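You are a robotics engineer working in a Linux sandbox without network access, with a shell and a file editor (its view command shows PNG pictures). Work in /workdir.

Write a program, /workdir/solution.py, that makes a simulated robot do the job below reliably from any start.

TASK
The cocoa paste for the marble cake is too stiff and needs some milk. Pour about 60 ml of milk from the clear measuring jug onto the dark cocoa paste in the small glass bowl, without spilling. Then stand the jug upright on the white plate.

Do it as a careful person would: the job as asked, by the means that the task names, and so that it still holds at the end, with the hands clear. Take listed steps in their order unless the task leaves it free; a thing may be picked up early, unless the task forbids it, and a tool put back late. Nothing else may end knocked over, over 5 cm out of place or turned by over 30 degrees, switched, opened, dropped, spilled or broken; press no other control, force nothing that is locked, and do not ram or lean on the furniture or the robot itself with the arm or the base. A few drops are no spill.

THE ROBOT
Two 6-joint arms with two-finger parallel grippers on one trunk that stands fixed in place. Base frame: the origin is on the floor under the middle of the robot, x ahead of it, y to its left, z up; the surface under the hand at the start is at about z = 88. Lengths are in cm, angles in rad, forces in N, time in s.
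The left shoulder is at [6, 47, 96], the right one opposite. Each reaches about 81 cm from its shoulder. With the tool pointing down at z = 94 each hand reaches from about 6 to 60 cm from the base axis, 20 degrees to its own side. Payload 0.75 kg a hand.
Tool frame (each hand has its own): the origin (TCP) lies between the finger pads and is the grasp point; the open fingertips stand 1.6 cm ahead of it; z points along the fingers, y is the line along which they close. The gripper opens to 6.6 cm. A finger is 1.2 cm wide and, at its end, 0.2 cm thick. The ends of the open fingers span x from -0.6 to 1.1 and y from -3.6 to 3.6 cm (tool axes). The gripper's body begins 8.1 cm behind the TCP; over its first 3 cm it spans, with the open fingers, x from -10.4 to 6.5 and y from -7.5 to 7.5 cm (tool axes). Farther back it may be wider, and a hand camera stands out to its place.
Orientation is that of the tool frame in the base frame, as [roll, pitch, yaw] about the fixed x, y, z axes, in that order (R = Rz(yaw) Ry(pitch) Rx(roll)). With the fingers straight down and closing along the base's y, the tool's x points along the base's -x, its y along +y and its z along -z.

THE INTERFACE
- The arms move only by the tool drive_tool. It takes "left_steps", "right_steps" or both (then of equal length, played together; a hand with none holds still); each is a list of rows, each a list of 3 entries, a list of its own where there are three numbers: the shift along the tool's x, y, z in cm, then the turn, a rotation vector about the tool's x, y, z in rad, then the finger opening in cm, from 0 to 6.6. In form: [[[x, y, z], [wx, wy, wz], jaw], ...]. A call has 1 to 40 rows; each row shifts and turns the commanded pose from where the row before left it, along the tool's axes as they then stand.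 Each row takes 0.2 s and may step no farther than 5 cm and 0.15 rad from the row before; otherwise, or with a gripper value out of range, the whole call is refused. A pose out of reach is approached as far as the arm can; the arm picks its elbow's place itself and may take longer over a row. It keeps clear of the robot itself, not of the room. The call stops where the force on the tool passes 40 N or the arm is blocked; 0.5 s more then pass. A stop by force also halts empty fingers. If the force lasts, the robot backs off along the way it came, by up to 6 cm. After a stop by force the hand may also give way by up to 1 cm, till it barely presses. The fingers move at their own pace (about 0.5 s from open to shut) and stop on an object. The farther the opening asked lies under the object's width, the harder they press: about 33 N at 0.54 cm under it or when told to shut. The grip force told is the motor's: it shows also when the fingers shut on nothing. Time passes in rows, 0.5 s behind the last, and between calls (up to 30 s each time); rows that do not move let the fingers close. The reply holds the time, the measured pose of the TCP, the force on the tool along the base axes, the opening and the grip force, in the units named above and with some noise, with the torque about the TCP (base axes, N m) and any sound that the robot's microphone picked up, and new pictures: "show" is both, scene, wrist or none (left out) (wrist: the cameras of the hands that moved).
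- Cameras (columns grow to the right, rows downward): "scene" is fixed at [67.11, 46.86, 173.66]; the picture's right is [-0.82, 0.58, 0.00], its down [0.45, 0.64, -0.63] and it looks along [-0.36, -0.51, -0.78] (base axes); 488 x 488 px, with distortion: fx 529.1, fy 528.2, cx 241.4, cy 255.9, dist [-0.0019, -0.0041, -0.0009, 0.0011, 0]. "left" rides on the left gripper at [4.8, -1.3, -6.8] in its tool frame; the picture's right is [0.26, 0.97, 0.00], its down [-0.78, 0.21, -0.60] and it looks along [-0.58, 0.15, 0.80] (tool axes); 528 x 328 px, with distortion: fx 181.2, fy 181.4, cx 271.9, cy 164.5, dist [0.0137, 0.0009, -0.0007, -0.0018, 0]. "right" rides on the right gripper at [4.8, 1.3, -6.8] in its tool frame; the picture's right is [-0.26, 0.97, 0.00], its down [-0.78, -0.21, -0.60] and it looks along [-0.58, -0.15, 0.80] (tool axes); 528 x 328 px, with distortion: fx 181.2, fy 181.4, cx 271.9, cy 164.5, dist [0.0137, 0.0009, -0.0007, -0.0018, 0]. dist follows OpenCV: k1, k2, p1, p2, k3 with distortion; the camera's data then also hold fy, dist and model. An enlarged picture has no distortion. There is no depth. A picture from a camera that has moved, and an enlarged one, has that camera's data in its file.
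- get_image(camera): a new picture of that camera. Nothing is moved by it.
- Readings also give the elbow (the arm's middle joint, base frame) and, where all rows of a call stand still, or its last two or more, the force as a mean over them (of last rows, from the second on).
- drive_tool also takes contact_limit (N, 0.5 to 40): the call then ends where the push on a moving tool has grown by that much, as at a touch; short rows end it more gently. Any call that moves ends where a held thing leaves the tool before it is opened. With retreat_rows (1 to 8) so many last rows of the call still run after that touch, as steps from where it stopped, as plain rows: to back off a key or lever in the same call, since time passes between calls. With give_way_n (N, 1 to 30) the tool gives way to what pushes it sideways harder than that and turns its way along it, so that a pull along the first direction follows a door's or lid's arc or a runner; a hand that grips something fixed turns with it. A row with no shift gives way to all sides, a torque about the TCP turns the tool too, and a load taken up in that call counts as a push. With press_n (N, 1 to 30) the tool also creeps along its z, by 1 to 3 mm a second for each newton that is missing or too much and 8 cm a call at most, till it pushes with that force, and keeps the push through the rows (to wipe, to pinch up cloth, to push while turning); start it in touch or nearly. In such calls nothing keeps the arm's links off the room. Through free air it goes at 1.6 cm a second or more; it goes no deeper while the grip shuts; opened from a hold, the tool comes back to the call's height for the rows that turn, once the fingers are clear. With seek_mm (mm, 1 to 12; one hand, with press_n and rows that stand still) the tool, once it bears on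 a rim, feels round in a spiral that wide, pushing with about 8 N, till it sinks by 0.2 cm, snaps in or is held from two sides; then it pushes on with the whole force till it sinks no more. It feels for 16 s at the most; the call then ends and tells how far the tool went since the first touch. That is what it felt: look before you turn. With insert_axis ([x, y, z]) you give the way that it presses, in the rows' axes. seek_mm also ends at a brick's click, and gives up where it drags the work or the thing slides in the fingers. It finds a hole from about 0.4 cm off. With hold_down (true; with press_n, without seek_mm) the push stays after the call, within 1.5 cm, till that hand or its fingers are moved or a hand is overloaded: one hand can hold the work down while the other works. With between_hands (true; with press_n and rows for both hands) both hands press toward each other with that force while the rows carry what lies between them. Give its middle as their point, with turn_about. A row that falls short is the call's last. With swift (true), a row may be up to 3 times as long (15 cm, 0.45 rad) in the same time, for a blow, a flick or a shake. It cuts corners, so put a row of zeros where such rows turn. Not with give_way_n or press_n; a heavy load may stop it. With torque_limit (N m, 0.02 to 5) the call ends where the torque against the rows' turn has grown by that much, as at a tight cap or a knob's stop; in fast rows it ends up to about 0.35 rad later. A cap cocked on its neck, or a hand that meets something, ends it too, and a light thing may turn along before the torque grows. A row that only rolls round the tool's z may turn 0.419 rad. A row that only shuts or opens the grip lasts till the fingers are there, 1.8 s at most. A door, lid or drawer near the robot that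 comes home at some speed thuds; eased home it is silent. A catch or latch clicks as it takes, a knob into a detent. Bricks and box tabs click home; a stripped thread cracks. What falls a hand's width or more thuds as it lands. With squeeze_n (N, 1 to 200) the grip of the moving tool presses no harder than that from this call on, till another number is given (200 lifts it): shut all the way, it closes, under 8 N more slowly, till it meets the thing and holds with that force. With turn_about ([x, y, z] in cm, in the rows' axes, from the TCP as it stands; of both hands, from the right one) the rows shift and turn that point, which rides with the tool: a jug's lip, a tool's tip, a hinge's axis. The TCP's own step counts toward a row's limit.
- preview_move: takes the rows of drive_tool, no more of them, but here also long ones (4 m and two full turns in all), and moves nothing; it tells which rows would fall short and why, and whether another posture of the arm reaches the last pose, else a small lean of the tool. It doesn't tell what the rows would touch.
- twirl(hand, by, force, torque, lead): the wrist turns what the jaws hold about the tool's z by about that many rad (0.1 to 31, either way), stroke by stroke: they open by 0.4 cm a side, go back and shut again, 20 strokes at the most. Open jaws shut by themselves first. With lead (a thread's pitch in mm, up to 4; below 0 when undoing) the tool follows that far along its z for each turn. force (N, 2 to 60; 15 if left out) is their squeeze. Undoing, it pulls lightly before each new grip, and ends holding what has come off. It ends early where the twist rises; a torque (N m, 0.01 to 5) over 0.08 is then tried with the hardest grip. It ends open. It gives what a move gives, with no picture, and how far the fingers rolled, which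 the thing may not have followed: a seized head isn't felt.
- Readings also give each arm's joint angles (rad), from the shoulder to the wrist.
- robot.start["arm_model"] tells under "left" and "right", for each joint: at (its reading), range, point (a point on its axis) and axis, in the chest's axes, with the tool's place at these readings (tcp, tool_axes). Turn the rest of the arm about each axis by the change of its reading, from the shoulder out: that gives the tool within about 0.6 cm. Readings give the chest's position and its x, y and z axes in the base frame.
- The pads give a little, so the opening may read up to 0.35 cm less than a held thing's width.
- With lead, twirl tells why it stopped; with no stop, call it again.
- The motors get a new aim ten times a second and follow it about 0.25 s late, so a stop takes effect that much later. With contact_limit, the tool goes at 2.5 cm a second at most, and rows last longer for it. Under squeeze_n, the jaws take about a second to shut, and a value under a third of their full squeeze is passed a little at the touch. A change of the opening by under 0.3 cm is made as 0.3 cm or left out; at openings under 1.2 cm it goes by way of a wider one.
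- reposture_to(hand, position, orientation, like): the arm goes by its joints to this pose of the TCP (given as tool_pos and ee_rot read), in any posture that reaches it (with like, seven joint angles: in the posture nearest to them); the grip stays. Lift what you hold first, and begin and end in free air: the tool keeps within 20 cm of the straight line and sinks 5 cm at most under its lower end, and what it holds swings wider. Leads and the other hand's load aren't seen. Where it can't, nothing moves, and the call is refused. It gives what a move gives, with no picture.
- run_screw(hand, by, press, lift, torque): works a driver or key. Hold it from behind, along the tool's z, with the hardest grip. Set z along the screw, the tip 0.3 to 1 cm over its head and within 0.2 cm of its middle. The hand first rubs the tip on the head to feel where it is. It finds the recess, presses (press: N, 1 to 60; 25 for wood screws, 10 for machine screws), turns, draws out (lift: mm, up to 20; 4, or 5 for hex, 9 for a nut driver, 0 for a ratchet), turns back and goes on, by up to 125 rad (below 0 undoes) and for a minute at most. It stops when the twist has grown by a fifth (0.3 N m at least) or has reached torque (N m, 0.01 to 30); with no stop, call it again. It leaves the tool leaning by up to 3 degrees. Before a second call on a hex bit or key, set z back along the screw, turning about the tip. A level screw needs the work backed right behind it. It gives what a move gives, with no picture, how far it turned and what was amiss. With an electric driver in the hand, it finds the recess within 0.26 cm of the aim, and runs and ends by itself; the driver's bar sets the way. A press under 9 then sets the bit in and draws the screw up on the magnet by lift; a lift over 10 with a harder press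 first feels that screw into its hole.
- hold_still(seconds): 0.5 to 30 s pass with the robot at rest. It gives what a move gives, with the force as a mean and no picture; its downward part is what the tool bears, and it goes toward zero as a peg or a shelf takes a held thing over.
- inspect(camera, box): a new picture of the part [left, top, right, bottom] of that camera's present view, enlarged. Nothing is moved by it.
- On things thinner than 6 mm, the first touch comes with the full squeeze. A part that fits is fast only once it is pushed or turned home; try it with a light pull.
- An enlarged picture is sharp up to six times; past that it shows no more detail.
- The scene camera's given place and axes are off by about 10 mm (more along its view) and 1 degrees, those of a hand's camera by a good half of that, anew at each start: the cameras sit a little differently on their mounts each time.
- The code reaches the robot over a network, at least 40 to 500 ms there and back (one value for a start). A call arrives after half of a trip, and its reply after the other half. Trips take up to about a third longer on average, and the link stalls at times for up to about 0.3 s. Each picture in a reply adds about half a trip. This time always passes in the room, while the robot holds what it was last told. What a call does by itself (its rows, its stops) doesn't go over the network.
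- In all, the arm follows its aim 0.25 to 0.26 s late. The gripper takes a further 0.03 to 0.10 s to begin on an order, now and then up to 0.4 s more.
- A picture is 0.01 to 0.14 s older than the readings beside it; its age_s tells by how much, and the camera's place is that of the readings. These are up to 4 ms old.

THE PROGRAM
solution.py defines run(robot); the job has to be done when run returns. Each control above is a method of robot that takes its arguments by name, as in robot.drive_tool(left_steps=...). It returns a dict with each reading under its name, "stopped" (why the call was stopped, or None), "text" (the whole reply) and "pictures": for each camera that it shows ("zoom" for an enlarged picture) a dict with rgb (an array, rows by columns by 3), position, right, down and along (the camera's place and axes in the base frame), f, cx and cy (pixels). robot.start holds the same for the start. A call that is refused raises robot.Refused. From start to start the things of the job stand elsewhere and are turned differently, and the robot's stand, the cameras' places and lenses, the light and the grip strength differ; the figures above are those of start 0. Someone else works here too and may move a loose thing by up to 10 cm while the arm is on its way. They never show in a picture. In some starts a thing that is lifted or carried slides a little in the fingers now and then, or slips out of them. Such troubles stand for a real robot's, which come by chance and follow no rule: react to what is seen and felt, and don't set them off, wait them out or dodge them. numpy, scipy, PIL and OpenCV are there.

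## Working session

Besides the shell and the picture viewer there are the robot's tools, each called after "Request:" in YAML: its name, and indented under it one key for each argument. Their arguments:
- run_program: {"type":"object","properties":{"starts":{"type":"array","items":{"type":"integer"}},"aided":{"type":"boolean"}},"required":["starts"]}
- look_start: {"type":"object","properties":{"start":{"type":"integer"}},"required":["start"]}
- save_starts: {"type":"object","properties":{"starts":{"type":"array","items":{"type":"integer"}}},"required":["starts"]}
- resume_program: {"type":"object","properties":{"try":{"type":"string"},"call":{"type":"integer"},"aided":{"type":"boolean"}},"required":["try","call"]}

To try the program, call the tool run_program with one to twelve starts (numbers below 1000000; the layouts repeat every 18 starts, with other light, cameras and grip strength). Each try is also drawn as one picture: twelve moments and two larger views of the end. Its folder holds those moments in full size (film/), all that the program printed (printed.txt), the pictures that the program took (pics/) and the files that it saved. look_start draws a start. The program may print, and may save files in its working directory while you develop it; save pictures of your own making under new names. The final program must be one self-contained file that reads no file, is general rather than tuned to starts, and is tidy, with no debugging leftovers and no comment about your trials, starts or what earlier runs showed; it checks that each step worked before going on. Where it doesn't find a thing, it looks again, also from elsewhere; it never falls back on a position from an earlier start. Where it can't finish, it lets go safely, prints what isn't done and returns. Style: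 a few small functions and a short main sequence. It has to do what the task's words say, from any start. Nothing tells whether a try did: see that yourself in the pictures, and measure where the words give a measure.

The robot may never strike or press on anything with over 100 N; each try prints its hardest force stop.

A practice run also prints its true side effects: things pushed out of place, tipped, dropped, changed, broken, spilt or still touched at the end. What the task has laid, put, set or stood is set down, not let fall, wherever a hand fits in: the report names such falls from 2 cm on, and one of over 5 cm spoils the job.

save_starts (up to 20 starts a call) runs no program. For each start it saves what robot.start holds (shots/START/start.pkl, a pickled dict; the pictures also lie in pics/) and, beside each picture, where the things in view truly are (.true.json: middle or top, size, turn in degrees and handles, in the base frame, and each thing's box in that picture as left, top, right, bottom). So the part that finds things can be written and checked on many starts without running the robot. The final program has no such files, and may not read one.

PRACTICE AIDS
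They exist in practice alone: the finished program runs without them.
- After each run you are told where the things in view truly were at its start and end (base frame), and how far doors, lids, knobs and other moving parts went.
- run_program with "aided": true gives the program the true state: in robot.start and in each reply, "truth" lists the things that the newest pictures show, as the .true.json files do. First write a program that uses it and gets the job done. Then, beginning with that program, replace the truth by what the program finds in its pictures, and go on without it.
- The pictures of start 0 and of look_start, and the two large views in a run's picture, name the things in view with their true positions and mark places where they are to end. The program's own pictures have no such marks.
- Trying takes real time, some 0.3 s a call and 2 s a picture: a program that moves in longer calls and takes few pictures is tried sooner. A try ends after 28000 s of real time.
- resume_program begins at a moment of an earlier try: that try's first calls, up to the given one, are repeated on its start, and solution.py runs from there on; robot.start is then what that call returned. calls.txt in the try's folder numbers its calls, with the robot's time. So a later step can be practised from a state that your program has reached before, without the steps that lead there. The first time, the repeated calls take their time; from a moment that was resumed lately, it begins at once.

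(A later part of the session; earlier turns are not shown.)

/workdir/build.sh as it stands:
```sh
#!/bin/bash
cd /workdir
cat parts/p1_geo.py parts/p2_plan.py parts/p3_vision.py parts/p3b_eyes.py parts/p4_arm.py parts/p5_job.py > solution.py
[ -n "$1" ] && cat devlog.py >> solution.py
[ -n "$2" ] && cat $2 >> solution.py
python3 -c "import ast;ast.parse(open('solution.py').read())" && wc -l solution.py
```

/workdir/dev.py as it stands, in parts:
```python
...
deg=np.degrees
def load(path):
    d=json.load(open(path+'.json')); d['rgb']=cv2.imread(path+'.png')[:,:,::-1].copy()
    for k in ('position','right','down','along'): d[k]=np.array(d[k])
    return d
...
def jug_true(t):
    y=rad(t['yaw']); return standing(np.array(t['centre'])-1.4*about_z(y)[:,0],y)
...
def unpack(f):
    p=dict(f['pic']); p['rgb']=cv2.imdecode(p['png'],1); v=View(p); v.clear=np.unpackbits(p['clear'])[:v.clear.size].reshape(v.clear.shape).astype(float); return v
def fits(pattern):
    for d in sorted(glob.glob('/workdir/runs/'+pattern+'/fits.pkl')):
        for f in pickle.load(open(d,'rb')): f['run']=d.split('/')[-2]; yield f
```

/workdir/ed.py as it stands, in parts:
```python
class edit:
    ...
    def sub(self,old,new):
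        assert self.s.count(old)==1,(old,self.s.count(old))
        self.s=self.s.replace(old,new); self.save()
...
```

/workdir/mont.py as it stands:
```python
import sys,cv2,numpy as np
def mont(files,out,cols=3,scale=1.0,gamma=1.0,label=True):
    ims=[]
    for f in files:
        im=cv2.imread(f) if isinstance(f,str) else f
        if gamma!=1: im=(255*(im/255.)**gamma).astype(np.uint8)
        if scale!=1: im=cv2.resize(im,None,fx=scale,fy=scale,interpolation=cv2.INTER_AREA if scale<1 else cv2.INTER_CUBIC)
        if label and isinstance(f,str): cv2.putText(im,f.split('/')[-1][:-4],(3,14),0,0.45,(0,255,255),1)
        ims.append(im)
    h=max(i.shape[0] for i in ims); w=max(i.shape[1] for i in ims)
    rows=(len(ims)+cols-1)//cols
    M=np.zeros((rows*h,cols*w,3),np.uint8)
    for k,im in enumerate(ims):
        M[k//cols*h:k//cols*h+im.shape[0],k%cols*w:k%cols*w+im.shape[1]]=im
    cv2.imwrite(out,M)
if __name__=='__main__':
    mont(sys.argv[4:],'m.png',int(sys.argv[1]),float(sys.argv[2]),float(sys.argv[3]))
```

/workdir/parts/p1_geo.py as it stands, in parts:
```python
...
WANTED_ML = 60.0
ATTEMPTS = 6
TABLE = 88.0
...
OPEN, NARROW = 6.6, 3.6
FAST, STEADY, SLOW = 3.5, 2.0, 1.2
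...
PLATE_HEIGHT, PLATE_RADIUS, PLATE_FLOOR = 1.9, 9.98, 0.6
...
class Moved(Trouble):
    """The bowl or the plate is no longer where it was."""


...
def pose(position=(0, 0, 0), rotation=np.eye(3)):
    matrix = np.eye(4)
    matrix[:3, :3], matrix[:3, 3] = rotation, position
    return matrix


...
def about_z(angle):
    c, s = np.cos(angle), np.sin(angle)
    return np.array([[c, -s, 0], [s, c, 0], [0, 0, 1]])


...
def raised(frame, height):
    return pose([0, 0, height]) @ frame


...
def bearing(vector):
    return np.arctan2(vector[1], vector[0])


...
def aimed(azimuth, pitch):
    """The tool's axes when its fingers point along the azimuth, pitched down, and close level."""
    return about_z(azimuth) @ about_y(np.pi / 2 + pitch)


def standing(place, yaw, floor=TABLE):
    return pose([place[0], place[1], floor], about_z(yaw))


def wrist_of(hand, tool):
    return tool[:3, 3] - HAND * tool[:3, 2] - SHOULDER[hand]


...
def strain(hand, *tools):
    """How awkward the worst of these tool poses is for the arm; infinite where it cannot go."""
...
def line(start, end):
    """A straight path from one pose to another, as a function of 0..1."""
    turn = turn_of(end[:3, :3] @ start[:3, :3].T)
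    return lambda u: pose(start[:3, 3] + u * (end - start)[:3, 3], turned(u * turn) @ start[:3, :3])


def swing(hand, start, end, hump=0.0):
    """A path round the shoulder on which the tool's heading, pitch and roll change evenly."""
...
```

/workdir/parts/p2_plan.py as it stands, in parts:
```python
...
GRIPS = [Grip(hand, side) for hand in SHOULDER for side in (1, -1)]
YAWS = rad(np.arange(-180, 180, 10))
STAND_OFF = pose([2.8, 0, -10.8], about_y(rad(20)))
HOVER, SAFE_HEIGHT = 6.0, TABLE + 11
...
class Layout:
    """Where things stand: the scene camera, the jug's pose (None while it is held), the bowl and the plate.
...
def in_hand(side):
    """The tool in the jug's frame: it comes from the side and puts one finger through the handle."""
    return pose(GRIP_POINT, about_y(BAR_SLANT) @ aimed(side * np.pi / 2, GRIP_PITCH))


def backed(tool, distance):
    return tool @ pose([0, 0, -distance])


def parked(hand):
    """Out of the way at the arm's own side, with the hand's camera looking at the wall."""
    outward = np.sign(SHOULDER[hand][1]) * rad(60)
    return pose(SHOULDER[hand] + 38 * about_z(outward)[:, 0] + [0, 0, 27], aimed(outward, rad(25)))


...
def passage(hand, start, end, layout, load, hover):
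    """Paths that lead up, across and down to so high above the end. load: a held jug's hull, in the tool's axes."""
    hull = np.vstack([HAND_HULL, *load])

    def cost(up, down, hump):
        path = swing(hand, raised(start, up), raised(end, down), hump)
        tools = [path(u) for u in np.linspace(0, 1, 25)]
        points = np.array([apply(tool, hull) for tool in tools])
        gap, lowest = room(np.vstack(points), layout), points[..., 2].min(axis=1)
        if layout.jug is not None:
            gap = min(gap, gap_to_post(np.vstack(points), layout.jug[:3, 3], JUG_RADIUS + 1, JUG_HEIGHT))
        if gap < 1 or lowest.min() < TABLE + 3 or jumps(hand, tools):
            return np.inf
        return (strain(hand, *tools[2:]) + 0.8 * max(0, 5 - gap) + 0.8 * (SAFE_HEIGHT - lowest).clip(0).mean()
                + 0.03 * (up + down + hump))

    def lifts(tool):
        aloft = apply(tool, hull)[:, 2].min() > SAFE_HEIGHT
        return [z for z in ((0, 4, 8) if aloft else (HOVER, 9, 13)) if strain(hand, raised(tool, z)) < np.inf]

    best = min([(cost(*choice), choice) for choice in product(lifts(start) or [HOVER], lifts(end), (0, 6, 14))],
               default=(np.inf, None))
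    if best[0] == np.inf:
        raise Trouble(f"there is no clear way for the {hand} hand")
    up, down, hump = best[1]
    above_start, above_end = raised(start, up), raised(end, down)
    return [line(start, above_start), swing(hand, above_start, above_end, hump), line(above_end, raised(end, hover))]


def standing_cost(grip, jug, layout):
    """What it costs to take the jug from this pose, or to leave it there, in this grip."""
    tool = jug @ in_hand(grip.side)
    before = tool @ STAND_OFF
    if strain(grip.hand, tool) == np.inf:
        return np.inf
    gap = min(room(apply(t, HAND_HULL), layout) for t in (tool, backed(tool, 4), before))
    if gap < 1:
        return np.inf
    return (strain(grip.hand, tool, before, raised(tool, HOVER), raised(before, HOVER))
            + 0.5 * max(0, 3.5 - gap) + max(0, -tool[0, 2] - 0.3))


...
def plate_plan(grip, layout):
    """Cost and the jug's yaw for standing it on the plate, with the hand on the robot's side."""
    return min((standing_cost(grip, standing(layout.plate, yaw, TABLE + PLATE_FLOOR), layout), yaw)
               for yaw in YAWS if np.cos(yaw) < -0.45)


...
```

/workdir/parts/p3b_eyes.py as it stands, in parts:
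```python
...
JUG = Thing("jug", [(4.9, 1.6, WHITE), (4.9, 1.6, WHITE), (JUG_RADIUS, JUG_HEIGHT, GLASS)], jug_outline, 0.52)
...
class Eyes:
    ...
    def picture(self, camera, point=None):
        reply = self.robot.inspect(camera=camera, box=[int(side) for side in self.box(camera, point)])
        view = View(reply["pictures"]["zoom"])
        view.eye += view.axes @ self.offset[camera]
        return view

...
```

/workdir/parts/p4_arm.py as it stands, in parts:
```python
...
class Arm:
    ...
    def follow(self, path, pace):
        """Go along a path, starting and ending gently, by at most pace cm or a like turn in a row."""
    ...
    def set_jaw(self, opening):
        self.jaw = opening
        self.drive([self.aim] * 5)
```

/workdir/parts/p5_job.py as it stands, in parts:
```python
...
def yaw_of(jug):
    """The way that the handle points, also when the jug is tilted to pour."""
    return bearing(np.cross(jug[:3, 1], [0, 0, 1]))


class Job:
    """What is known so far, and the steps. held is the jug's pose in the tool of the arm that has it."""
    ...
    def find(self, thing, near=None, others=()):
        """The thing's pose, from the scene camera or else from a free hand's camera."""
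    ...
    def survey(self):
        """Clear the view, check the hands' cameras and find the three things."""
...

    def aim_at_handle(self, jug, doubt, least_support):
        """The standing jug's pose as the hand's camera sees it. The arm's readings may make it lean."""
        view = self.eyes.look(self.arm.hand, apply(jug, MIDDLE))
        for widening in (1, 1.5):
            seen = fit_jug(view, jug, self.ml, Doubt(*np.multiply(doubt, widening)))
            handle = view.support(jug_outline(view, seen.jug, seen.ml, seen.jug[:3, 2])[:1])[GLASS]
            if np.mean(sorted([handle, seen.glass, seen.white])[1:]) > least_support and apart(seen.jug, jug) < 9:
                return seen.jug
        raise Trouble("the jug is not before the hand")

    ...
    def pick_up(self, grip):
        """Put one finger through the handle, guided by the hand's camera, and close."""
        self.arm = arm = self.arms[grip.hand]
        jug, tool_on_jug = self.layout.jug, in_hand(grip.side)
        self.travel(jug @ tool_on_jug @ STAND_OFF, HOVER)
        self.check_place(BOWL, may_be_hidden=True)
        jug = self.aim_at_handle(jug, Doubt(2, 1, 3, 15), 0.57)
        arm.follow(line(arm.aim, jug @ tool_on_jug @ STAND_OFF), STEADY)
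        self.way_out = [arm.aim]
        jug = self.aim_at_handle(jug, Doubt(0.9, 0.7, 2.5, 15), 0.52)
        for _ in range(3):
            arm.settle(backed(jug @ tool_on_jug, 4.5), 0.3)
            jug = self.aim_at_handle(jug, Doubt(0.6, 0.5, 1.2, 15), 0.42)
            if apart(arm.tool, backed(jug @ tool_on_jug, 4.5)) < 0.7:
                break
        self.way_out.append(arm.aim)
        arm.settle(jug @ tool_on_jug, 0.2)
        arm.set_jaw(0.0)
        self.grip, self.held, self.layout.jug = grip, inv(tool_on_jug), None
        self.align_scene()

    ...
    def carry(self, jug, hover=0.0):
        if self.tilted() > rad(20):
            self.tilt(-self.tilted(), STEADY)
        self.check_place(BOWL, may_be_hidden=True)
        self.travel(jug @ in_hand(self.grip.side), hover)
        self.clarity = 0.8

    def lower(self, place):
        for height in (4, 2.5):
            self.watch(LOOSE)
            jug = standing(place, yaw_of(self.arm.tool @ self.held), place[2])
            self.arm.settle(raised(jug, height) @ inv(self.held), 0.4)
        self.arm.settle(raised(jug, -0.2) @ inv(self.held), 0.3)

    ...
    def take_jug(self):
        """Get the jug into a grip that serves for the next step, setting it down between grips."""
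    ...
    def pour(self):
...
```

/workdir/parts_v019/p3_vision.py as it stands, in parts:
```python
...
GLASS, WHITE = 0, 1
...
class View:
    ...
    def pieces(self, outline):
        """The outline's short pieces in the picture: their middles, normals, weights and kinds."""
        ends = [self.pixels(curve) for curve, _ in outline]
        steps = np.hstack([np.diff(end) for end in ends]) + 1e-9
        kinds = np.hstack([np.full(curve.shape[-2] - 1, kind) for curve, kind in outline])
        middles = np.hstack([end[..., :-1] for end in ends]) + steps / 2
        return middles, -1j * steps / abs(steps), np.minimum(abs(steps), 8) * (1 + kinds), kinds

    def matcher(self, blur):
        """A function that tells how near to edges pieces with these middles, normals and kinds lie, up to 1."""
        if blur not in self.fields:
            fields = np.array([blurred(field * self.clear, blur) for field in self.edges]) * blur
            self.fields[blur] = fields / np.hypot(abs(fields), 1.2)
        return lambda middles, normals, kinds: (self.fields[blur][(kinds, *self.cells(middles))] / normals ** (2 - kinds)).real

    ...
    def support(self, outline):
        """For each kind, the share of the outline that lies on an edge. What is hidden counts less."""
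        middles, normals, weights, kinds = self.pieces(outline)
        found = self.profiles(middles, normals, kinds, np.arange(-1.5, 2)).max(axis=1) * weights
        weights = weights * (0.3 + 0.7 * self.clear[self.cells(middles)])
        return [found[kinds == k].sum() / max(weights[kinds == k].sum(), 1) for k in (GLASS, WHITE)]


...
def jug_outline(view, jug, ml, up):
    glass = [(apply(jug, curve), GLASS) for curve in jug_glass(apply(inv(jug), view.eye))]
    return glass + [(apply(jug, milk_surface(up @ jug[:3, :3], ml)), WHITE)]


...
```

Request:
run_program:
  starts: [214,215,216,303,316,350]
  aided: true

```text
start 214: the program ran to its end; ended at 399 s after 205 calls; force stops 0; side effects: none; picture: runs/023_start214/film.png
truly, at the start (base frame, cm): measuring jug middle [35.2, 15.1, 95.2], turned -115.0 degrees; small glass bowl middle [34.3, -14.3, 92.5], turned 122.0 degrees; side plate middle [64.0, 16.0, 89.0], turned -90.0 degrees; oven glove middle [35.7, -76.9, 89.4], turned -86.0 degrees; whisk middle [53.5, 36.0, 90.7], turned -87.0 degrees; pastry brush middle [63.0, -44.5, 88.6], turned -2.0 degrees
truly, at the end (base frame, cm): measuring jug middle [62.4, 14.9, 95.9], turned -152.0 degrees; small glass bowl middle [34.3, -14.3, 92.5], turned 121.0 degrees; side plate middle [64.0, 16.0, 89.0], turned -90.0 degrees; oven glove middle [35.7, -76.9, 89.4], turned -86.0 degrees; kitchen scale tare button middle [41.6, 74.2, 89.9], slid to -0.0 (shut 0.0, open 0.2); kitchen scale middle [50.0, 80.0, 88.9], turned -88.0 degrees
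truly, parts that move: kitchen scale tare button slides from 0 (shut) to 2 (open) mm: -0 at the start, -0 to -0 on the way, -0 at the end; oven temperature dial turns from 0 (shut) to 270 (open) degrees: 0 at the start, 0 to 0 on the way, 0 at the end; baking cupboard drawer slides from 0 (shut) to 475 (open) mm: 0 at the start, 0 to 0 on the way, 0 at the end
Trying again: the jug is not before the hand.
Trying again: the bowl has been moved.
Poured 63 ml.
Trying again: the plate has been moved.

start 215: the program ran to its end; ended at 331 s after 172 calls; force stops 0; side effects: none; picture: runs/023_start215/film.png
truly, at the start (base frame, cm): measuring jug middle [38.1, 9.7, 95.2], turned 22.0 degrees; small glass bowl middle [38.9, -21.7, 92.5], turned 159.0 degrees; side plate middle [64.0, 6.0, 89.0], turned -90.0 degrees; kitchen scale tare button middle [41.6, 64.2, 89.9], slid to -0.0 (shut 0.0, open 0.2); whisk middle [53.5, 26.0, 90.7], turned -87.0 degrees; kitchen scale middle [50.0, 70.0, 88.9], turned -88.0 degrees
truly, at the end (base frame, cm): measuring jug middle [62.8, 5.0, 95.9], turned -140.0 degrees; small glass bowl middle [38.9, -21.7, 92.5], turned 159.0 degrees; side plate middle [64.0, 6.0, 89.0], turned -90.0 degrees; kitchen scale tare button middle [41.6, 64.2, 89.9], slid to -0.0 (shut 0.0, open 0.2); kitchen scale middle [50.0, 70.0, 88.9], turned -88.0 degrees
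truly, parts that move: kitchen scale tare button slides from 0 (shut) to 2 (open) mm: -0 at the start, -0 to -0 on the way, -0 at the end; baking cupboard drawer slides from 0 (shut) to 475 (open) mm: 0 at the start, 0 to 0 on the way, 0 at the end; top tool cabinet drawer slides from 0 (shut) to 475 (open) mm: 0 at the start, 0 to 0 on the way, 0 at the end; second tool cabinet drawer slides from 0 (shut) to 475 (open) mm: 0 at the start, 0 to 0 on the way, 0 at the end; egg box lid turns from 0 (shut) to 150 (open) degrees: -0 at the start, -0 to -0 on the way, -0 at the end
Trying again: the jug is not before the hand.
Trying again: the bowl has been moved.
Poured 58 ml.
Trying again: the plate has been moved.

start 216: the program ran to its end; ended at 527 s after 264 calls; force stops 0; side effects: none; picture: runs/023_start216/film.png
truly, at the start (base frame, cm): measuring jug middle [39.1, 23.6, 95.2], turned 83.0 degrees; small glass bowl middle [46.6, -14.2, 92.5], turned -17.0 degrees; side plate middle [64.0, 16.0, 89.0], turned -90.0 degrees; oven glove middle [35.7, -76.9, 89.4], turned -86.0 degrees; whisk middle [53.5, 36.0, 90.7], turned -87.0 degrees; pastry brush middle [63.0, -44.5, 88.6], turned -2.0 degrees
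truly, at the end (base frame, cm): measuring jug middle [63.8, 15.3, 95.9], turned -141.0 degrees; small glass bowl middle [46.6, -14.2, 92.5], turned -17.0 degrees; side plate middle [64.0, 16.0, 89.0], turned -90.0 degrees; kitchen scale tare button middle [41.6, 74.2, 89.9], slid to -0.0 (shut 0.0, open 0.2); kitchen scale middle [50.0, 80.0, 88.9], turned -88.0 degrees
truly, parts that move: kitchen scale tare button slides from 0 (shut) to 2 (open) mm: -0 at the start, -0 to -0 on the way, -0 at the end; baking cupboard drawer slides from 0 (shut) to 475 (open) mm: 0 at the start, 0 to 0 on the way, 0 at the end; top tool cabinet drawer slides from 0 (shut) to 475 (open) mm: 0 at the start, 0 to 0 on the way, 0 at the end
Trying again: the jug is not before the hand.
Trying again: the bowl has been moved.
Poured 61 ml.
Trying again: the plate has been moved.
Trying again: this grip leads nowhere.

start 303: the program ran to its end; ended at 290 s after 171 calls; force stops 2, the hardest at 40 N; side effects: jug is still touched; picture: runs/023_start303/film.png
truly, at the start (base frame, cm): measuring jug middle [36.9, 4.9, 95.2], turned -80.0 degrees; small glass bowl middle [37.0, -19.1, 92.5], turned 4.0 degrees; side plate middle [64.0, 6.0, 89.0], turned -90.0 degrees; whisk middle [53.5, 26.0, 90.7], turned -87.0 degrees; kitchen scale middle [50.0, 70.0, 88.9], turned -88.0 degrees
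truly, at the end (base frame, cm): measuring jug middle [62.3, -1.8, 102.0], turned -149.0 degrees; small glass bowl middle [37.0, -19.1, 92.5], turned 4.0 degrees; side plate middle [64.0, 6.0, 89.0], turned -90.0 degrees; teaspoon middle [80.0, 0.0, 88.7], turned -90.0 degrees; silicone spatula middle [78.9, -25.2, 88.6], turned 154.0 degrees; oven glove middle [35.6, -86.9, 89.4], turned -86.0 degrees; whisk middle [53.5, 26.0, 90.7], turned -87.0 degrees; large glass bowl middle [68.0, 30.0, 93.2], turned -90.0 degrees; loaf tin middle [65.5, -44.5, 91.5], turned 2.0 degrees
truly, parts that move: baking cupboard drawer slides from 0 (shut) to 475 (open) mm: 0 at the start, 0 to 0 on the way, 0 at the end
Trying again: the jug is not before the hand.
Trying again: the bowl has been moved.
Poured 59 ml.
Trying again: the plate has been moved.
Trying again: the left arm was stopped: stopped in row 4 (left hand): the force on the tool passed its limit at 40 N (the readings are from after the stop); the commanded pose is now the measured one.
Trying again: the left arm was stopped: stopped in row 5 (left hand): the force on the tool passed its limit at 40 N (the readings are from after the stop); the commanded pose is now the measured one.
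Trying again: there is no clear way for the left hand.
Not done: standing the jug on the plate.

start 316: the program ran to its end; ended at 411 s after 213 calls; force stops 0; side effects: none; picture: runs/023_start316/film.png
truly, at the start (base frame, cm): measuring jug middle [33.7, 11.8, 95.2], turned -97.0 degrees; small glass bowl middle [32.7, -21.1, 92.5], turned -81.0 degrees; side plate middle [64.0, 6.0, 89.0], turned -90.0 degrees; whisk middle [53.5, 26.0, 90.7], turned -87.0 degrees
truly, at the end (base frame, cm): measuring jug middle [63.5, 5.7, 95.9], turned -140.0 degrees; small glass bowl middle [32.7, -21.1, 92.5], turned -81.0 degrees; side plate middle [64.0, 6.0, 89.0], turned -90.0 degrees; kitchen scale tare button middle [41.6, 64.2, 89.9], slid to -0.0 (shut 0.0, open 0.2); kitchen scale middle [50.0, 70.0, 88.9], turned -88.0 degrees
truly, parts that move: kitchen scale tare button slides from 0 (shut) to 2 (open) mm: -0 at the start, -0 to -0 on the way, -0 at the end; baking cupboard drawer slides from 0 (shut) to 475 (open) mm: 0 at the start, 0 to 0 on the way, 0 at the end; stand mixer beater turns from 0 (shut) to 180 (open) degrees: 0 at the start, 0 to 0 on the way, 0 at the end
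Trying again: the bowl has been moved.
Trying again: the bowl has been moved.
Poured 56 ml.
Trying again: the plate has been moved.

start 350: the program ran to its end; ended at 251 s after 141 calls; force stops 0; side effects: none; picture: runs/023_start350/film.png
truly, at the start (base frame, cm): measuring jug middle [38.6, 16.0, 95.2], turned 110.0 degrees; small glass bowl middle [34.4, -10.6, 92.5], turned 127.0 degrees; side plate middle [64.0, 11.0, 89.0], turned -90.0 degrees; whisk middle [53.5, 31.0, 90.7], turned -87.0 degrees; pastry brush middle [63.0, -49.5, 88.6], turned -2.0 degrees; oven glove middle [35.7, -81.9, 89.4], turned -86.0 degrees; loaf tin middle [65.5, -39.5, 91.5], turned 2.0 degrees
truly, at the end (base frame, cm): measuring jug middle [62.8, 9.7, 95.9], turned -154.0 degrees; small glass bowl middle [34.4, -10.6, 92.5], turned 127.0 degrees; side plate middle [64.0, 11.0, 89.0], turned -90.0 degrees; kitchen scale tare button middle [41.6, 69.2, 89.9], slid to -0.0 (shut 0.0, open 0.2); kitchen scale middle [50.0, 75.0, 88.9], turned -88.0 degrees
truly, parts that move: kitchen scale tare button slides from 0 (shut) to 2 (open) mm: -0 at the start, -0 to -0 on the way, -0 at the end; baking cupboard drawer slides from 0 (shut) to 475 (open) mm: 0 at the start, 0 to 0 on the way, 0 at the end; top tool cabinet drawer slides from 0 (shut) to 475 (open) mm: 0 at the start, 0 to 0 on the way, 0 at the end
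Trying again: the bowl has been moved.
Poured 59 ml.
Trying again: the plate has been moved.
```

```bash
cd /workdir; cut -c1-210 runs/023_start303/dev.txt | sed -n '/Poured\|FAKE plate/,$p' | grep -v '^right_\|^chest\|^left_f\|^left_el'; echo; cut -c1-190 runs/023_start316/dev.txt | grep -v settle | sed -n '1,/trickle/p'; grep FAKE runs/023*/dev.txt | cut -c6-
```

```text
 260.8 FAKE plate believed off by [-0.4  -7.27  0.  ]
 260.8 stand_on_plate
 260.8 carry [64.03 -1.31 88.6 ] yaw -150.0 tilt 0.0 6.0
 260.8   o053 bowl [ 37.72 -19.41  88.87] 0.85 TRUE [37.0, -19.1, 92.5] yaw 4.0 tilt 0 z [88.0, 97.0]
 273.1   o054 plate [63.72 -1.03 87.99] 0.09 TRUE [64.0, 6.0, 89.0] yaw -90.0 tilt 0 z [88.0, 90.0]
 273.1   o055 plate [64.45  5.93 89.01] 0.61 TRUE [64.0, 6.0, 89.0] yaw -90.0 tilt 0 z [88.0, 90.0]
 273.1   o056 plate [73.38  9.25 87.97] 0.09 TRUE [64.0, 6.0, 89.0] yaw -90.0 tilt 0 z [88.0, 90.0]
 273.1 stand_on_plate
 273.1 carry [64.45  5.93 88.6 ] yaw -150.0 tilt 0.0 6.0
 273.1   o057 bowl [ 37.77 -19.29  88.95] 0.76 TRUE [37.0, -19.1, 92.5] yaw 4.0 tilt 0 z [88.0, 97.0]
 279.5 STOPPED time: 279.5
left_tool_pos: [56.08, -5.44, 105.64]
left_ee_rot: [-3.141, 1.063, 2.096]
left_contact_force: [-27.3, 24.0, -11.4]
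left_joint angles: [0.735, 0.81, 0.0, 0.66, 0.44, 0.677, -0.506]
 279.5 let_go
 279.5 carry [34.43 -0.54 88.  ] yaw -130.0 tilt 0.0 6.0
 279.5   o058 bowl [ 37.64 -20.51  88.27] 0.56 TRUE [37.0, -19.1, 92.5] yaw 4.0 tilt 0 z [88.0, 97.0]
 279.5   o059 bowl [ 37.44 -21.74  87.4 ] 0.57 TRUE [37.0, -19.1, 92.5] yaw 4.0 tilt 0 z [88.0, 97.0]
 279.5   o060 bowl [ 38.57 -12.21  87.37] 0.40 TRUE [37.0, -19.1, 92.5] yaw 4.0 tilt 0 z [88.0, 97.0]
 285.6 STOPPED time: 285.6
left_tool_pos: [55.73, -6.37, 105.01]
left_ee_rot: [-3.103, 0.995, 2.143]
left_contact_force: [-18.8, 16.0, -9.6]
left_joint angles: [0.756, 0.916, 0.0, 0.443, 0.328, 0.836, -0.361]
 285.6 let_go
 285.6 carry [34.43 -0.54 88.  ] yaw -130.0 tilt 0.0 6.0
 285.6   o061 bowl [ 37.53 -20.91  87.99] 0.48 TRUE [37.0, -19.1, 92.5] yaw 4.0 tilt 0 z [88.0, 97.0]
 285.6   o062 bowl [ 38.2  -10.96  88.19] 0.35 TRUE [37.0, -19.1, 92.5] yaw 4.0 tilt 0 z [88.0, 97.0]
 285.6   o063 bowl [ 37.48 -21.08  87.87] 0.49 TRUE [37.0, -19.1, 92.5] yaw 4.0 tilt 0 z [88.0, 97.0]
 285.6 let_go
 285.6 carry [34.43 -3.78 88.  ] yaw -180.0 tilt 0.0 6.0
 285.6   o064 bowl [ 37.49 -21.11  87.85] 0.48 TRUE [37.0, -19.1, 92.5] yaw 4.0 tilt 0 z [88.0, 97.0]
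 285.6   o065 bowl [ 38.21 -11.01  88.17] 0.35 TRUE [37.0, -19.1, 92.5] yaw 4.0 tilt 0 z [88.0, 97.0]
 285.6   o066 bowl [ 37.46 -21.33  87.7 ] 0.49 TRUE [37.0, -19.1, 92.5] yaw 4.0 tilt 0 z [88.0, 97.0]
 285.6 end; calls 171 real 1273 s

   0.0 survey
   1.7     jaw left 3.6 gap 3.60 [ 25.78  13.36 117.58] TRUE [33.7, 11.8, 95.2] yaw -97.0 tilt 0 z [88.0, 102.5]
  12.1     jaw right 3.6 gap 3.60 [ 27.24 -10.03 117.52] TRUE [33.7, 11.8, 95.2] yaw -97.0 tilt 0 z [88.0, 102.5]
  20.4   o001 plate [63.55  6.27 87.41] 0.84 TRUE [64.0, 6.0, 89.0] yaw -90.0 tilt 0 z [88.0, 90.0]
  20.4   o002 fit_st [33.48 13.44 88.09] yaw -97.0 tilt 1.2 ml 93.7 g 0.89 w 0.62 moved 0.2 1deg TRUE [33.7, 11.8, 95.2] yaw -97.0 tilt 0 z [88.0, 102.5]
  20.4   o003 bowl [ 32.2  -20.91  87.99] 0.87 TRUE [32.7, -21.1, 92.5] yaw -81.0 tilt 0 z [88.0, 97.0]
  20.4 FAKE jug believed off by [-3.3  -1.39  0.  ]
  20.4 pick_up Grip(hand='left', side=1)
  37.7   o004 bowl [ 32.2  -20.89  87.95] 0.88 TRUE [32.7, -21.1, 92.5] yaw -81.0 tilt 0 z [88.0, 97.0]
  37.7   o005 aim_at [34.48 11.68 89.82] yaw -112.7 tilt 2.0 ml 108.7 g 0.77 w 0.76 moved 4.3 2deg TRUE [33.7, 11.8, 95.2] yaw -97.0 tilt 0 z [88.0, 102.5]
  41.5   o006 aim_at [34.42 11.74 89.4 ] yaw -113.0 tilt 2.5 ml 113.8 g 0.70 w 0.74 moved 0.5 1deg TRUE [33.7, 11.8, 95.2] yaw -97.0 tilt 0 z [88.0, 102.5]
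  46.3   o007 aim_at [34.08 11.82 89.03] yaw -112.2 tilt 3.1 ml 125.2 g 0.45 w 0.64 moved 0.6 1deg TRUE [33.7, 11.8, 95.2] yaw -97.0 tilt 0 z [88.0, 102.5]
  52.4     jaw left 0.0 gap 0.97 [30.24  2.69 97.75] TRUE [34.2, 11.5, 95.3] yaw -101.0 tilt 0 z [88.0, 102.5]
  52.4   o008 align_ [34.12 12.88 88.29] yaw -113.9 tilt 1.2 ml 92.8 g 0.63 w 0.58 moved 1.4 3deg TRUE [34.2, 11.5, 95.3] yaw -101.0 tilt 0 z [88.0, 102.5]
  52.4 carry [32.17  4.26 88.  ] yaw -100.0 tilt 0.0 6.0
  52.4   o009 bowl [ 32.17 -21.55  87.95] 0.87 TRUE [32.7, -21.1, 92.5] yaw -81.0 tilt 0 z [88.0, 97.0]
  62.6 put_down [32.17  4.26 88.  ]
  62.6   o010 watch [33.93  3.67 91.72] yaw -98.4 tilt 8.0 ml 104.8 g 0.80 w 0.53 moved 2.4 7deg TRUE [34.0, 3.6, 99.4] yaw -99.0 tilt 9 z [90.7, 108.2]
  67.0   o011 watch [31.95  4.07 91.75] yaw -98.5 tilt 0.6 ml 95.4 g 0.85 w 0.59 moved 0.3 1deg TRUE [32.3, 2.8, 99.4] yaw -99.0 tilt 1 z [92.0, 106.9]
  72.1 withdraw
  74.3     jaw left 3.6 gap 3.64 [29.03 -5.85 98.67] TRUE [32.4, 3.1, 95.2] yaw -99.0 tilt 0 z [88.0, 102.5]
  93.4 look_round
  93.4   o012 bowl [ 32.16 -21.53  87.91] 0.88 TRUE [32.7, -21.1, 92.5] yaw -81.0 tilt 0 z [88.0, 97.0]
  93.4   o013 plate [63.51  5.61 87.33] 0.84 TRUE [64.0, 6.0, 89.0] yaw -90.0 tilt 0 z [88.0, 90.0]
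  93.4   o014 fit_st [32.    4.76 86.85] yaw -99.1 tilt 0.3 ml 100.7 g 0.89 w 0.59 moved 0.2 1deg TRUE [32.4, 3.1, 95.2] yaw -99.0 tilt 0 z [88.0, 102.5]
  93.4 pick_up Grip(hand='right', side=1)
 109.3   o015 bowl [ 32.16 -21.55  87.95] 0.88 TRUE [32.7, -21.1, 92.5] yaw -81.0 tilt 0 z [88.0, 97.0]
 109.3   o016 aim_at [34.71  3.49 89.22] yaw -100.2 tilt 3.3 ml 108.4 g 0.80 w 0.73 moved 2.6 3deg TRUE [32.4, 3.1, 95.2] yaw -99.0 tilt 0 z [88.0, 102.5]
 113.1   o017 aim_at [34.46  3.92 89.34] yaw -100.3 tilt 4.1 ml 111.5 g 0.67 w 0.74 moved 0.6 1deg TRUE [32.4, 3.1, 95.2] yaw -99.0 tilt 0 z [88.0, 102.5]
 117.6   o018 aim_at [33.81  4.42 89.44] yaw -100.1 tilt 3.5 ml 115.0 g 0.48 w 0.00 moved 0.7 1deg TRUE [32.4, 3.1, 95.2] yaw -99.0 tilt 0 z [88.0, 102.5]
 124.5   o019 aim_at [33.65  4.43 89.48] yaw -100.0 tilt 3.2 ml 117.1 g 0.50 w 0.14 moved 0.1 0deg TRUE [32.4, 3.1, 95.2] yaw -99.0 tilt 0 z [88.0, 102.5]
 134.1     jaw right 0.0 gap 0.94 [31.6  -4.85 98.84] TRUE [32.4, 3.1, 95.2] yaw -99.0 tilt 0 z [88.0, 102.5]
 134.1   o020 align_ [32.17  3.81 88.26] yaw -98.8 tilt 0.9 ml 101.2 g 0.80 w 0.58 moved 1.9 4deg TRUE [32.4, 3.1, 95.2] yaw -99.0 tilt 0 z [88.0, 102.5]
 134.1 FAKE bowl believed off by [ 5.04 -8.52  0.  ]
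 134.1 pour
 134.1 carry [ 37.66 -29.95 106.44] yaw -80.0 tilt 0.0
 148.5   o021 bowl [ 35.6  -30.4   88.44] 0.22 TRUE [32.7, -21.1, 92.5] yaw -81.0 tilt 0 z [88.0, 97.0]
 148.5   o022 bowl [ 35.37 -41.49  87.94] 0.22 TRUE [32.7, -21.1, 92.5] yaw -81.0 tilt 0 z [88.0, 97.0]
 148.5   o023 bowl [ 32.5  -22.04  88.61] 0.42 TRUE [32.7, -21.1, 92.5] yaw -81.0 tilt 0 z [88.0, 97.0]
 148.5   o024 bowl [ 35.5  -30.28  88.1 ] 0.21 TRUE [32.7, -21.1, 92.5] yaw -81.0 tilt 0 z [88.0, 97.0]
 148.5   o025 bowl [ 32.93 -21.77  88.46] 0.39 TRUE [32.7, -21.1, 92.5] yaw -81.0 tilt 0 z [88.0, 97.0]
 148.5   o026 bowl [ 35.34 -41.59  88.  ] 0.22 TRUE [32.7, -21.1, 92.5] yaw -81.0 tilt 0 z [88.0, 97.0]
 160.6   o027 bowl [ 37.27 -29.79  88.14] 0.21 TRUE [32.7, -21.1, 92.5] yaw -81.0 tilt 0 z [88.0, 97.0]
 160.6   o028 bowl [ 33.42 -18.63  86.84] 0.60 TRUE [32.7, -21.1, 92.5] yaw -81.0 tilt 0 z [88.0, 97.0]
 160.6   o029 bowl [ 31.86 -30.06  88.4 ] 0.29 TRUE [32.7, -21.1, 92.5] yaw -81.0 tilt 0 z [88.0, 97.0]
 169.5 pour
 169.5 carry [ 33.48 -18.93 106.44] yaw -80.0 tilt 0.0
 169.5   o030 bowl [ 33.51 -15.66  88.85] 0.51 TRUE [32.7, -21.1, 92.5] yaw -81.0 tilt 0 z [88.0, 97.0]
 169.5   o031 bowl [ 33.44 -15.31  88.49] 0.50 TRUE [32.7, -21.1, 92.5] yaw -81.0 tilt 0 z [88.0, 97.0]
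 169.5   o032 bowl [ 32.96 -21.86  88.55] 0.40 TRUE [32.7, -21.1, 92.5] yaw -81.0 tilt 0 z [88.0, 97.0]
 176.9   o033 bowl [ 31.92 -15.44  88.04] 0.21 TRUE [32.7, -21.1, 92.5] yaw -81.0 tilt 0 z [88.0, 97.0]
 176.9   o034 bowl [ 32.59 -21.18  88.08] 0.63 TRUE [32.7, -21.1, 92.5] yaw -81.0 tilt 0 z [88.0, 97.0]
 176.9   o035 bowl [ 31.33 -25.73  87.32] 0.28 TRUE [32.7, -21.1, 92.5] yaw -81.0 tilt 0 z [88.0, 97.0]
 176.9 pour
 176.9 carry [ 32.69 -21.46 106.44] yaw -70.0 tilt 0.0
 176.9   o036 bowl [ 32.58 -21.16  88.06] 0.63 TRUE [32.7, -21.1, 92.5] yaw -81.0 tilt 0 z [88.0, 97.0]
 184.1   o037 bowl [ 32.58 -21.24  88.19] 0.59 TRUE [32.7, -21.1, 92.5] yaw -81.0 tilt 0 z [88.0, 97.0]
 184.1   o038 bowl [ 32.58 -21.23  88.16] 0.58 TRUE [32.7, -21.1, 92.5] yaw -81.0 tilt 0 z [88.0, 97.0]
 184.1   o039 bowl [ 32.67 -28.54  88.09] 0.21 TRUE [32.7, -21.1, 92.5] yaw -81.0 tilt 0 z [88.0, 97.0]
 184.1   o040 watch [ 31.94 -21.3  105.81] yaw -69.0 tilt 0.5 ml 116.1 g 0.67 w 0.43 moved 0.7 1deg TRUE [32.6, -22.5, 113.0] yaw -69.0 tilt 1 z [105.6, 120.4]
 184.1   o041 watch [ 31.9  -20.63 105.06] yaw -69.5 tilt 0.0 ml 123.6 g 0.69 w 0.44 moved 1.4 1deg TRUE [32.6, -22.5, 113.0] yaw -69.0 tilt 1 z [105.6, 120.4]
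 184.1   o042 watch [ 31.9  -21.06 105.46] yaw -69.3 tilt 0.7 ml 120.6 g 0.68 w 0.45 moved 1.0 1deg TRUE [32.6, -22.5, 113.0] yaw -69.0 tilt 1 z [105.6, 120.4]
 195.8   o043 watch [ 34.38 -28.98 103.65] yaw -67.6 tilt 41.1 ml 110.6 g 0.78 w 0.58 moved 1.1 1deg TRUE [33.3, -26.1, 110.6] yaw -68.0 tilt 41 z [99.5, 121.8]
 195.8   o044 bowl [ 32.59 -21.2   88.12] 0.65 TRUE [32.7, -21.1, 92.5] yaw -81.0 tilt 0 z [88.0, 97.0]
 204.4   o045 watch [ 36.99 -33.24 104.28] yaw -69.1 tilt 59.9 ml 109.2 g 0.72 w 0.70 moved 0.2 1deg TRUE [35.4, -28.5, 109.7] yaw -70.0 tilt 59 z [98.6, 120.9]
 204.4   o046 bowl [ 32.57 -21.16  88.08] 0.51 TRUE [32.7, -21.1, 92.5] yaw -81.0 tilt 0 z [88.0, 97.0]
 204.4   o047 bowl [ 32.6  -21.21  88.02] 0.51 TRUE [32.7, -21.1, 92.5] yaw -81.0 tilt 0 z [88.0, 97.0]
 204.4   o048 bowl [ 30.6  -26.    88.15] 0.22 TRUE [32.7, -21.1, 92.5] yaw -81.0 tilt 0 z [88.0, 97.0]
 209.9 FAKE slid [0.   0.21 0.79] [1.32 0.   0.  ]
 211.8   o049 watch [ 37.19 -33.79 103.33] yaw -70.5 tilt 62.8 ml 102.8 g 0.72 w 0.76 moved 0.8 2deg TRUE [35.5, -29.0, 108.7] yaw -71.0 tilt 63 z [97.6, 119.8]
 216.4   o050 watch [ 37.28 -34.18 102.96] yaw -69.7 tilt 63.7 ml 96.3 g 0.67 w 0.74 moved 0.2 2deg TRUE [35.6, -29.5, 108.4] yaw -70.0 tilt 65 z [97.5, 119.3]
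 221.0   o051 watch [ 37.64 -35.25 103.01] yaw -69.7 tilt 69.1 ml 98.6 g 0.70 w 0.53 moved 0.2 1deg TRUE [35.8, -30.0, 107.8] yaw -71.0 tilt 69 z [97.1, 118.5]
 221.0 trickle
023_start214/dev.txt:  16.5 FAKE jug believed off by [ 7.2  -1.39  0.  ]
023_start214/dev.txt: 171.4 FAKE bowl believed off by [-3.47  2.53  0.  ]
023_start214/dev.txt: 209.8 FAKE slid [ 0.   -0.46  0.75] [-2.85  0.    0.  ]
023_start214/dev.txt: 234.1 FAKE slid [0.   0.19 0.45] [1.21 0.   0.  ]
023_start214/dev.txt: 338.5 FAKE plate believed off by [-5.26 -3.32  0.  ]
023_start215/dev.txt:  17.2 FAKE jug believed off by [ 1.76 -7.38  0.  ]
023_start215/dev.txt: 163.9 FAKE bowl believed off by [3.85 5.52 0.  ]
023_start215/dev.txt: 224.3 FAKE slid [ 0.   -1.73  1.39] [-10.82   0.     0.  ]
023_start215/dev.txt: 250.1 FAKE slid [0.   0.78 0.42] [4.84 0.   0.  ]
023_start215/dev.txt: 273.9 FAKE plate believed off by [-3.66 -1.41  0.  ]
023_start216/dev.txt:  16.2 FAKE jug believed off by [-7.19 -5.83  0.  ]
023_start216/dev.txt: 157.8 FAKE bowl believed off by [6.03 3.03 0.  ]
023_start216/dev.txt: 232.3 FAKE slid [0.   0.19 1.48] [1.17 0.   0.  ]
023_start216/dev.txt: 261.9 FAKE slid [0.   0.21 1.36] [1.32 0.   0.  ]
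023_start216/dev.txt: 375.5 FAKE plate believed off by [-4.12 -1.65  0.  ]
023_start303/dev.txt:  17.4 FAKE jug believed off by [-9.24 -2.8   0.  ]
023_start303/dev.txt:  74.9 FAKE bowl believed off by [-3.07  6.    0.  ]
023_start303/dev.txt: 113.4 FAKE slid [0.   0.51 0.84] [3.17 0.   0.  ]
023_start303/dev.txt: 135.7 FAKE slid [ 0.   -0.44  0.74] [-2.75  0.    0.  ]
023_start303/dev.txt: 260.8 FAKE plate believed off by [-0.4  -7.27  0.  ]
023_start316/dev.txt:  20.4 FAKE jug believed off by [-3.3  -1.39  0.  ]
023_start316/dev.txt: 134.1 FAKE bowl believed off by [ 5.04 -8.52  0.  ]
023_start316/dev.txt: 209.9 FAKE slid [0.   0.21 0.79] [1.32 0.   0.  ]
023_start316/dev.txt: 234.2 FAKE slid [ 0.   -1.33  0.42] [-8.28  0.    0.  ]
023_start316/dev.txt: 333.7 FAKE plate believed off by [-6.85 -5.31  0.  ]
023_start350/dev.txt:  16.2 FAKE jug believed off by [-1.71 -3.16  0.  ]
023_start350/dev.txt:  45.4 FAKE bowl believed off by [0.66 3.57 0.  ]
023_start350/dev.txt:  78.9 FAKE slid [ 0.   -0.32  0.93] [-1.98  0.    0.  ]
023_start350/dev.txt: 105.0 FAKE slid [ 0.   -0.27  1.16] [-1.67  0.    0.  ]
023_start350/dev.txt: 203.7 FAKE plate believed off by [-6.34 -6.39  0.  ]
```

```bash
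cd /workdir; cat > t26.py <<'E'
from dev import *
from multiprocessing import Pool
F=[f for f in fits('0[12][6793]_*') if f['who'][-1]=='aim_at_handle' and abs(f['doubt'][0]-2)<.01 and f['seen'][2]>.5]
print(len(F))
def one(f):
    v=unpack(f); jug,ml,g,w=f['seen']
    hs=v.support(jug_outline(v,jug,ml,jug[:3,2])[:1])[GLASS]
    out=[]
    for blur in (2,4):
        match=v.matcher(blur)
        def hm(j):
            middles, normals, weights, kinds = v.pieces(jug_outline(v, j, ml, j[:3, 2])[:2])
            return match(middles, normals, kinds) @ weights / np.sqrt(weights.sum())
        Y=np.arange(-44,45,2); s=np.array([hm(jug@pose(rotation=about_z(rad(y)))) for y in Y])
        out.append((Y[s.argmax()], s[abs(Y)<=4].max()-s[abs(Y)>8].max()))
    wrong=[v.support(jug_outline(v,jug@pose(rotation=about_z(rad(y))),ml,jug[:3,2])[:1])[GLASS] for y in (-25,-12,12,25)]
    return f['run'],f['n'],hs,g,w,out,max(wrong)
R=Pool(2).map(one,F)
print('handle',np.percentile([r[2] for r in R],[0,2,5,10,50,100]),'wrong',np.percentile([r[6] for r in R],[0,50,90,100]))
for r in sorted(R,key=lambda r:r[5][0][1])[:10]: print(r[0],r[1],np.round(r[2:5],2),np.round(r[5],1).tolist(),round(r[6],2))
E
OMP_NUM_THREADS=1 python3 t26.py
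```

```text
107
handle [0.52 0.62 0.64 0.7  0.82 0.92] wrong [0.3  0.62 0.7  0.85]
023_start214 8 [0.52 0.51 0.03] [[-20.0, -1.3], [-20.0, -2.1]] 0.38
023_start214 59 [0.7  0.68 0.69] [[8.0, -0.2], [8.0, -0.3]] 0.85
023_start316 5 [0.76 0.77 0.76] [[4.0, 0.3], [8.0, -0.2]] 0.76
019_start216 5 [0.64 0.57 0.55] [[-6.0, 0.3], [-6.0, 0.1]] 0.66
023_start303 5 [0.63 0.75 0.81] [[0.0, 0.6], [4.0, 0.5]] 0.58
023_start216 5 [0.62 0.67 0.48] [[-4.0, 0.6], [-4.0, 0.9]] 0.56
016_start126 5 [0.64 0.64 0.57] [[-6.0, 0.9], [-6.0, 0.7]] 0.48
016_start132 5 [0.67 0.75 0.75] [[-6.0, 1.0], [-4.0, 1.2]] 0.58
019_start211 5 [0.78 0.75 0.38] [[-2.0, 1.0], [-2.0, 0.7]] 0.68
017_start13 17 [0.71 0.78 0.8 ] [[-2.0, 1.1], [-4.0, 0.8]] 0.62
```

```bash
cd /workdir; cat > e22.py <<'E'
from ed import edit
e=edit('parts/p2_plan.py')
e.sub('''def parked(hand):''','''def lifted(hand, tool, height):
    """The tool so much higher, and drawn toward the shoulder if the arm would be stretched out."""
    wrist = wrist_of(hand, raised(tool, height))
    inward = np.clip(norm(wrist) - 54, 0, 0.7 * height)
    return pose([0, 0, height] - inward * about_z(bearing(wrist))[:, 0]) @ tool


def parked(hand):''')
e.sub('''swing(hand, raised(start, up), raised(end, down), hump)''','''swing(hand, lifted(hand, start, up), lifted(hand, end, down), hump)''')
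e.sub('''if strain(hand, raised(tool, z)) < np.inf]''','''if strain(hand, lifted(hand, tool, z)) < np.inf]''')
e.sub('''above_start, above_end = raised(start, up), raised(end, down)''','''above_start, above_end = lifted(hand, start, up), lifted(hand, end, down)''')
e.sub('''line(above_end, raised(end, hover))]''','''line(above_end, lifted(hand, end, hover))]''')
e.sub('''strain(grip.hand, tool, before, raised(tool, HOVER), raised(before, HOVER))''','''strain(grip.hand, tool, before, *(lifted(grip.hand, t, HOVER) for t in (tool, before)))''')
e=edit('parts/p5_job.py')
e.sub('''    def aim_at_handle(''','''    def check_jug(self):
        """Look whether the standing jug is still where it was, unless the hand hides it."""
        before = self.layout.jug[:3, 3]
        found = self.eyes.find(JUG, "scene", before, [self.layout.bowl], self.ml)
        if found is not None and norm(found[:2, 3] - before[:2]) > 2:
            raise Moved("the jug has been moved")

    def aim_at_handle(''')
e.sub('''        self.way_out = [arm.aim]
''','''        self.way_out = [arm.aim]
        self.check_jug()
''')
e=edit('parts/p1_geo.py')
e.sub('"""The bowl or the plate is no longer where it was."""','"""A thing is no longer where it was."""')
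e.sub('ATTEMPTS = 6','ATTEMPTS = 8')
E
python3 e22.py; cat > t27.py <<'E'
from dev import *
import collections
seen={}
for d in sorted(glob.glob('shots/*'),key=lambda d:int(d[6:])):
    s=int(d[6:]); p=load(d+'/pics/000_scene'); T={t['name']:t for t in json.load(open(d+'/pics/000_scene.true.json'))['things']}
    P=lambda n: np.r_[T[n]['centre'][:2],88]
    key=(s%18,tuple(P('side plate')[:2]))
    if key in seen: continue
    seen[key]=1
    L=Layout(p['position'],jug_true(T['measuring jug']),P('small glass bowl'),P('side plate'))
    out=[]
    for g in GRIPS:
        c,y=plate_plan(g,L)
        if c<np.inf:
            tool=standing(L.plate,y,TABLE+PLATE_FLOOR)@in_hand(g.side); out.append('%s%+d c%.1f yaw %.0f reach %.1f/%.1f'%(g.hand,g.side,c,deg(y),norm(wrist_of(g.hand,tool)),norm(wrist_of(g.hand,raised(tool,4)))))
    print(s,L.plate[:2],out)
E
python3 t27.py; grep -c STOPPED runs/01[679]*/dev.txt | grep -v ':0'
```

```text
0 [64. 16.] ['left+1 c1.2 yaw -150 reach 46.4/47.4', 'left-1 c8.3 yaw 140 reach 55.7/56.6']
1 [64.  6.] ['left+1 c1.5 yaw -150 reach 51.5/52.5', 'right-1 c11.2 yaw 150 reach 59.3/60.2']
2 [64.  1.] ['left+1 c2.1 yaw -150 reach 54.6/55.5', 'right-1 c2.5 yaw 150 reach 55.9/56.8']
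3 [64.  1.] ['left+1 c2.1 yaw -150 reach 54.6/55.5', 'right-1 c2.5 yaw 150 reach 55.9/56.8']
4 [64.  6.] ['left+1 c1.5 yaw -150 reach 51.5/52.5']
5 [69. 11.] ['left+1 c1.6 yaw -150 reach 53.0/53.9']
6 [64.  6.] ['left+1 c1.5 yaw -150 reach 51.5/52.5', 'right-1 c11.2 yaw 150 reach 59.3/60.2']
7 [64.  6.] ['left+1 c1.5 yaw -150 reach 51.5/52.5', 'right-1 c11.2 yaw 150 reach 59.3/60.2']
8 [64. 11.] ['left+1 c1.3 yaw -150 reach 48.8/49.7']
9 [64. 16.] ['left+1 c1.2 yaw -150 reach 46.4/47.4', 'left-1 c8.3 yaw 140 reach 55.7/56.6']
10 [64.  6.] ['left+1 c1.5 yaw -150 reach 51.5/52.5', 'right-1 c11.2 yaw 150 reach 59.3/60.2']
11 [64. 11.] ['left+1 c1.3 yaw -150 reach 48.8/49.7']
12 [69. 21.] ['left+1 c1.2 yaw -140 reach 48.6/49.6', 'left-1 c7.1 yaw 140 reach 56.2/57.0']
13 [64. 16.] ['left+1 c1.2 yaw -150 reach 46.4/47.4', 'left-1 c8.3 yaw 140 reach 55.7/56.6']
14 [69. 11.] ['left+1 c1.6 yaw -150 reach 53.0/53.9']
15 [64.  6.] ['left+1 c1.5 yaw -150 reach 51.5/52.5', 'right-1 c11.2 yaw 150 reach 59.3/60.2']
16 [64. 16.] ['left+1 c1.2 yaw -150 reach 46.4/47.4', 'left-1 c8.3 yaw 140 reach 55.7/56.6']
17 [64.  6.] ['left+1 c1.5 yaw -150 reach 51.5/52.5', 'right-1 c11.2 yaw 150 reach 59.3/60.2']
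runs/017_start12/dev.txt:1
runs/017_start30/dev.txt:1
runs/019_start214/dev.txt:3
```

```bash
cd /workdir; cat > devscale.py <<'E'


# ======== development: weigh the jug before and after the pour
_plate_plan, _search = plate_plan, search


def search(view, thing, near, others):
    if near is None or near[1] < 50:
        yield from _search(view, thing, near, others)


def weigh(job, name):
    global plate_plan
    scale = job.layout.plate + [-12.0, 64.0, 1.8]

    def plate_plan(grip, layout):
        back, layout.back = layout.back, 64
        best = min((standing_cost(grip, standing(scale, yaw, scale[2]), layout), yaw) for yaw in YAWS if np.cos(yaw) < 0.1)
        layout.back = back
        return best

    poured, job.poured = job.poured, True
    job.take_jug()
    scale = job.layout.plate + [-12.0, 64.0, 1.8]
    job.carry(standing(scale, plate_plan(job.grip, job.layout)[1], scale[2]), HOVER)
    job.lower(scale)
    arm = job.arm
    jug = arm.tool @ job.held
    job.grip, job.layout.jug = None, standing(jug[:3, 3], yaw_of(jug))
    job.way_out = [arm.tool @ STAND_OFF, backed(arm.tool, 4.5)]
    arm.set_jaw(NARROW)
    while job.way_out:
        arm.follow(line(arm.aim, job.way_out.pop()), SLOW)
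    job.eyes.robot.hold_still(seconds=2)
    display = scale + [-8.5, 0, 0]
    for camera in ("scene", arm.hand):
        cv2.imwrite("w_%s_%s.png" % (name, camera), job.eyes.picture(camera, display).rgb[:, :, ::-1])
    arm.follow(line(arm.aim, raised(arm.aim, 10)), STEADY)
    arm.follow(swing(arm.hand, arm.aim, pose([32, scale[1] - 6, 112], aimed(rad(15), rad(75)))), FAST)
    for camera in ("scene", arm.hand):
        cv2.imwrite("w_%s_%s2.png" % (name, camera), job.eyes.picture(camera, display).rgb[:, :, ::-1])
    arm.follow(swing(arm.hand, arm.aim, pose([26, 50, 122], aimed(0, rad(60)))), FAST)
    job.arm, job.poured, plate_plan = None, poured, _plate_plan
    job.layout.jug = raised(job.layout.jug, 1.8)


def _run(robot):
    job = Job(robot)
    job.survey()
    weigh(job, "before")
    seen = job.eyes.find(JUG, "scene", job.layout.jug[:3, 3])
    job.layout.jug = standing(seen[:3, 3], yaw_of(seen), 89.8)
    job.take_jug()
    job.pour()
    weigh(job, "after")
E
./build.sh dev devscale.py
```

```text
1308 solution.py
```

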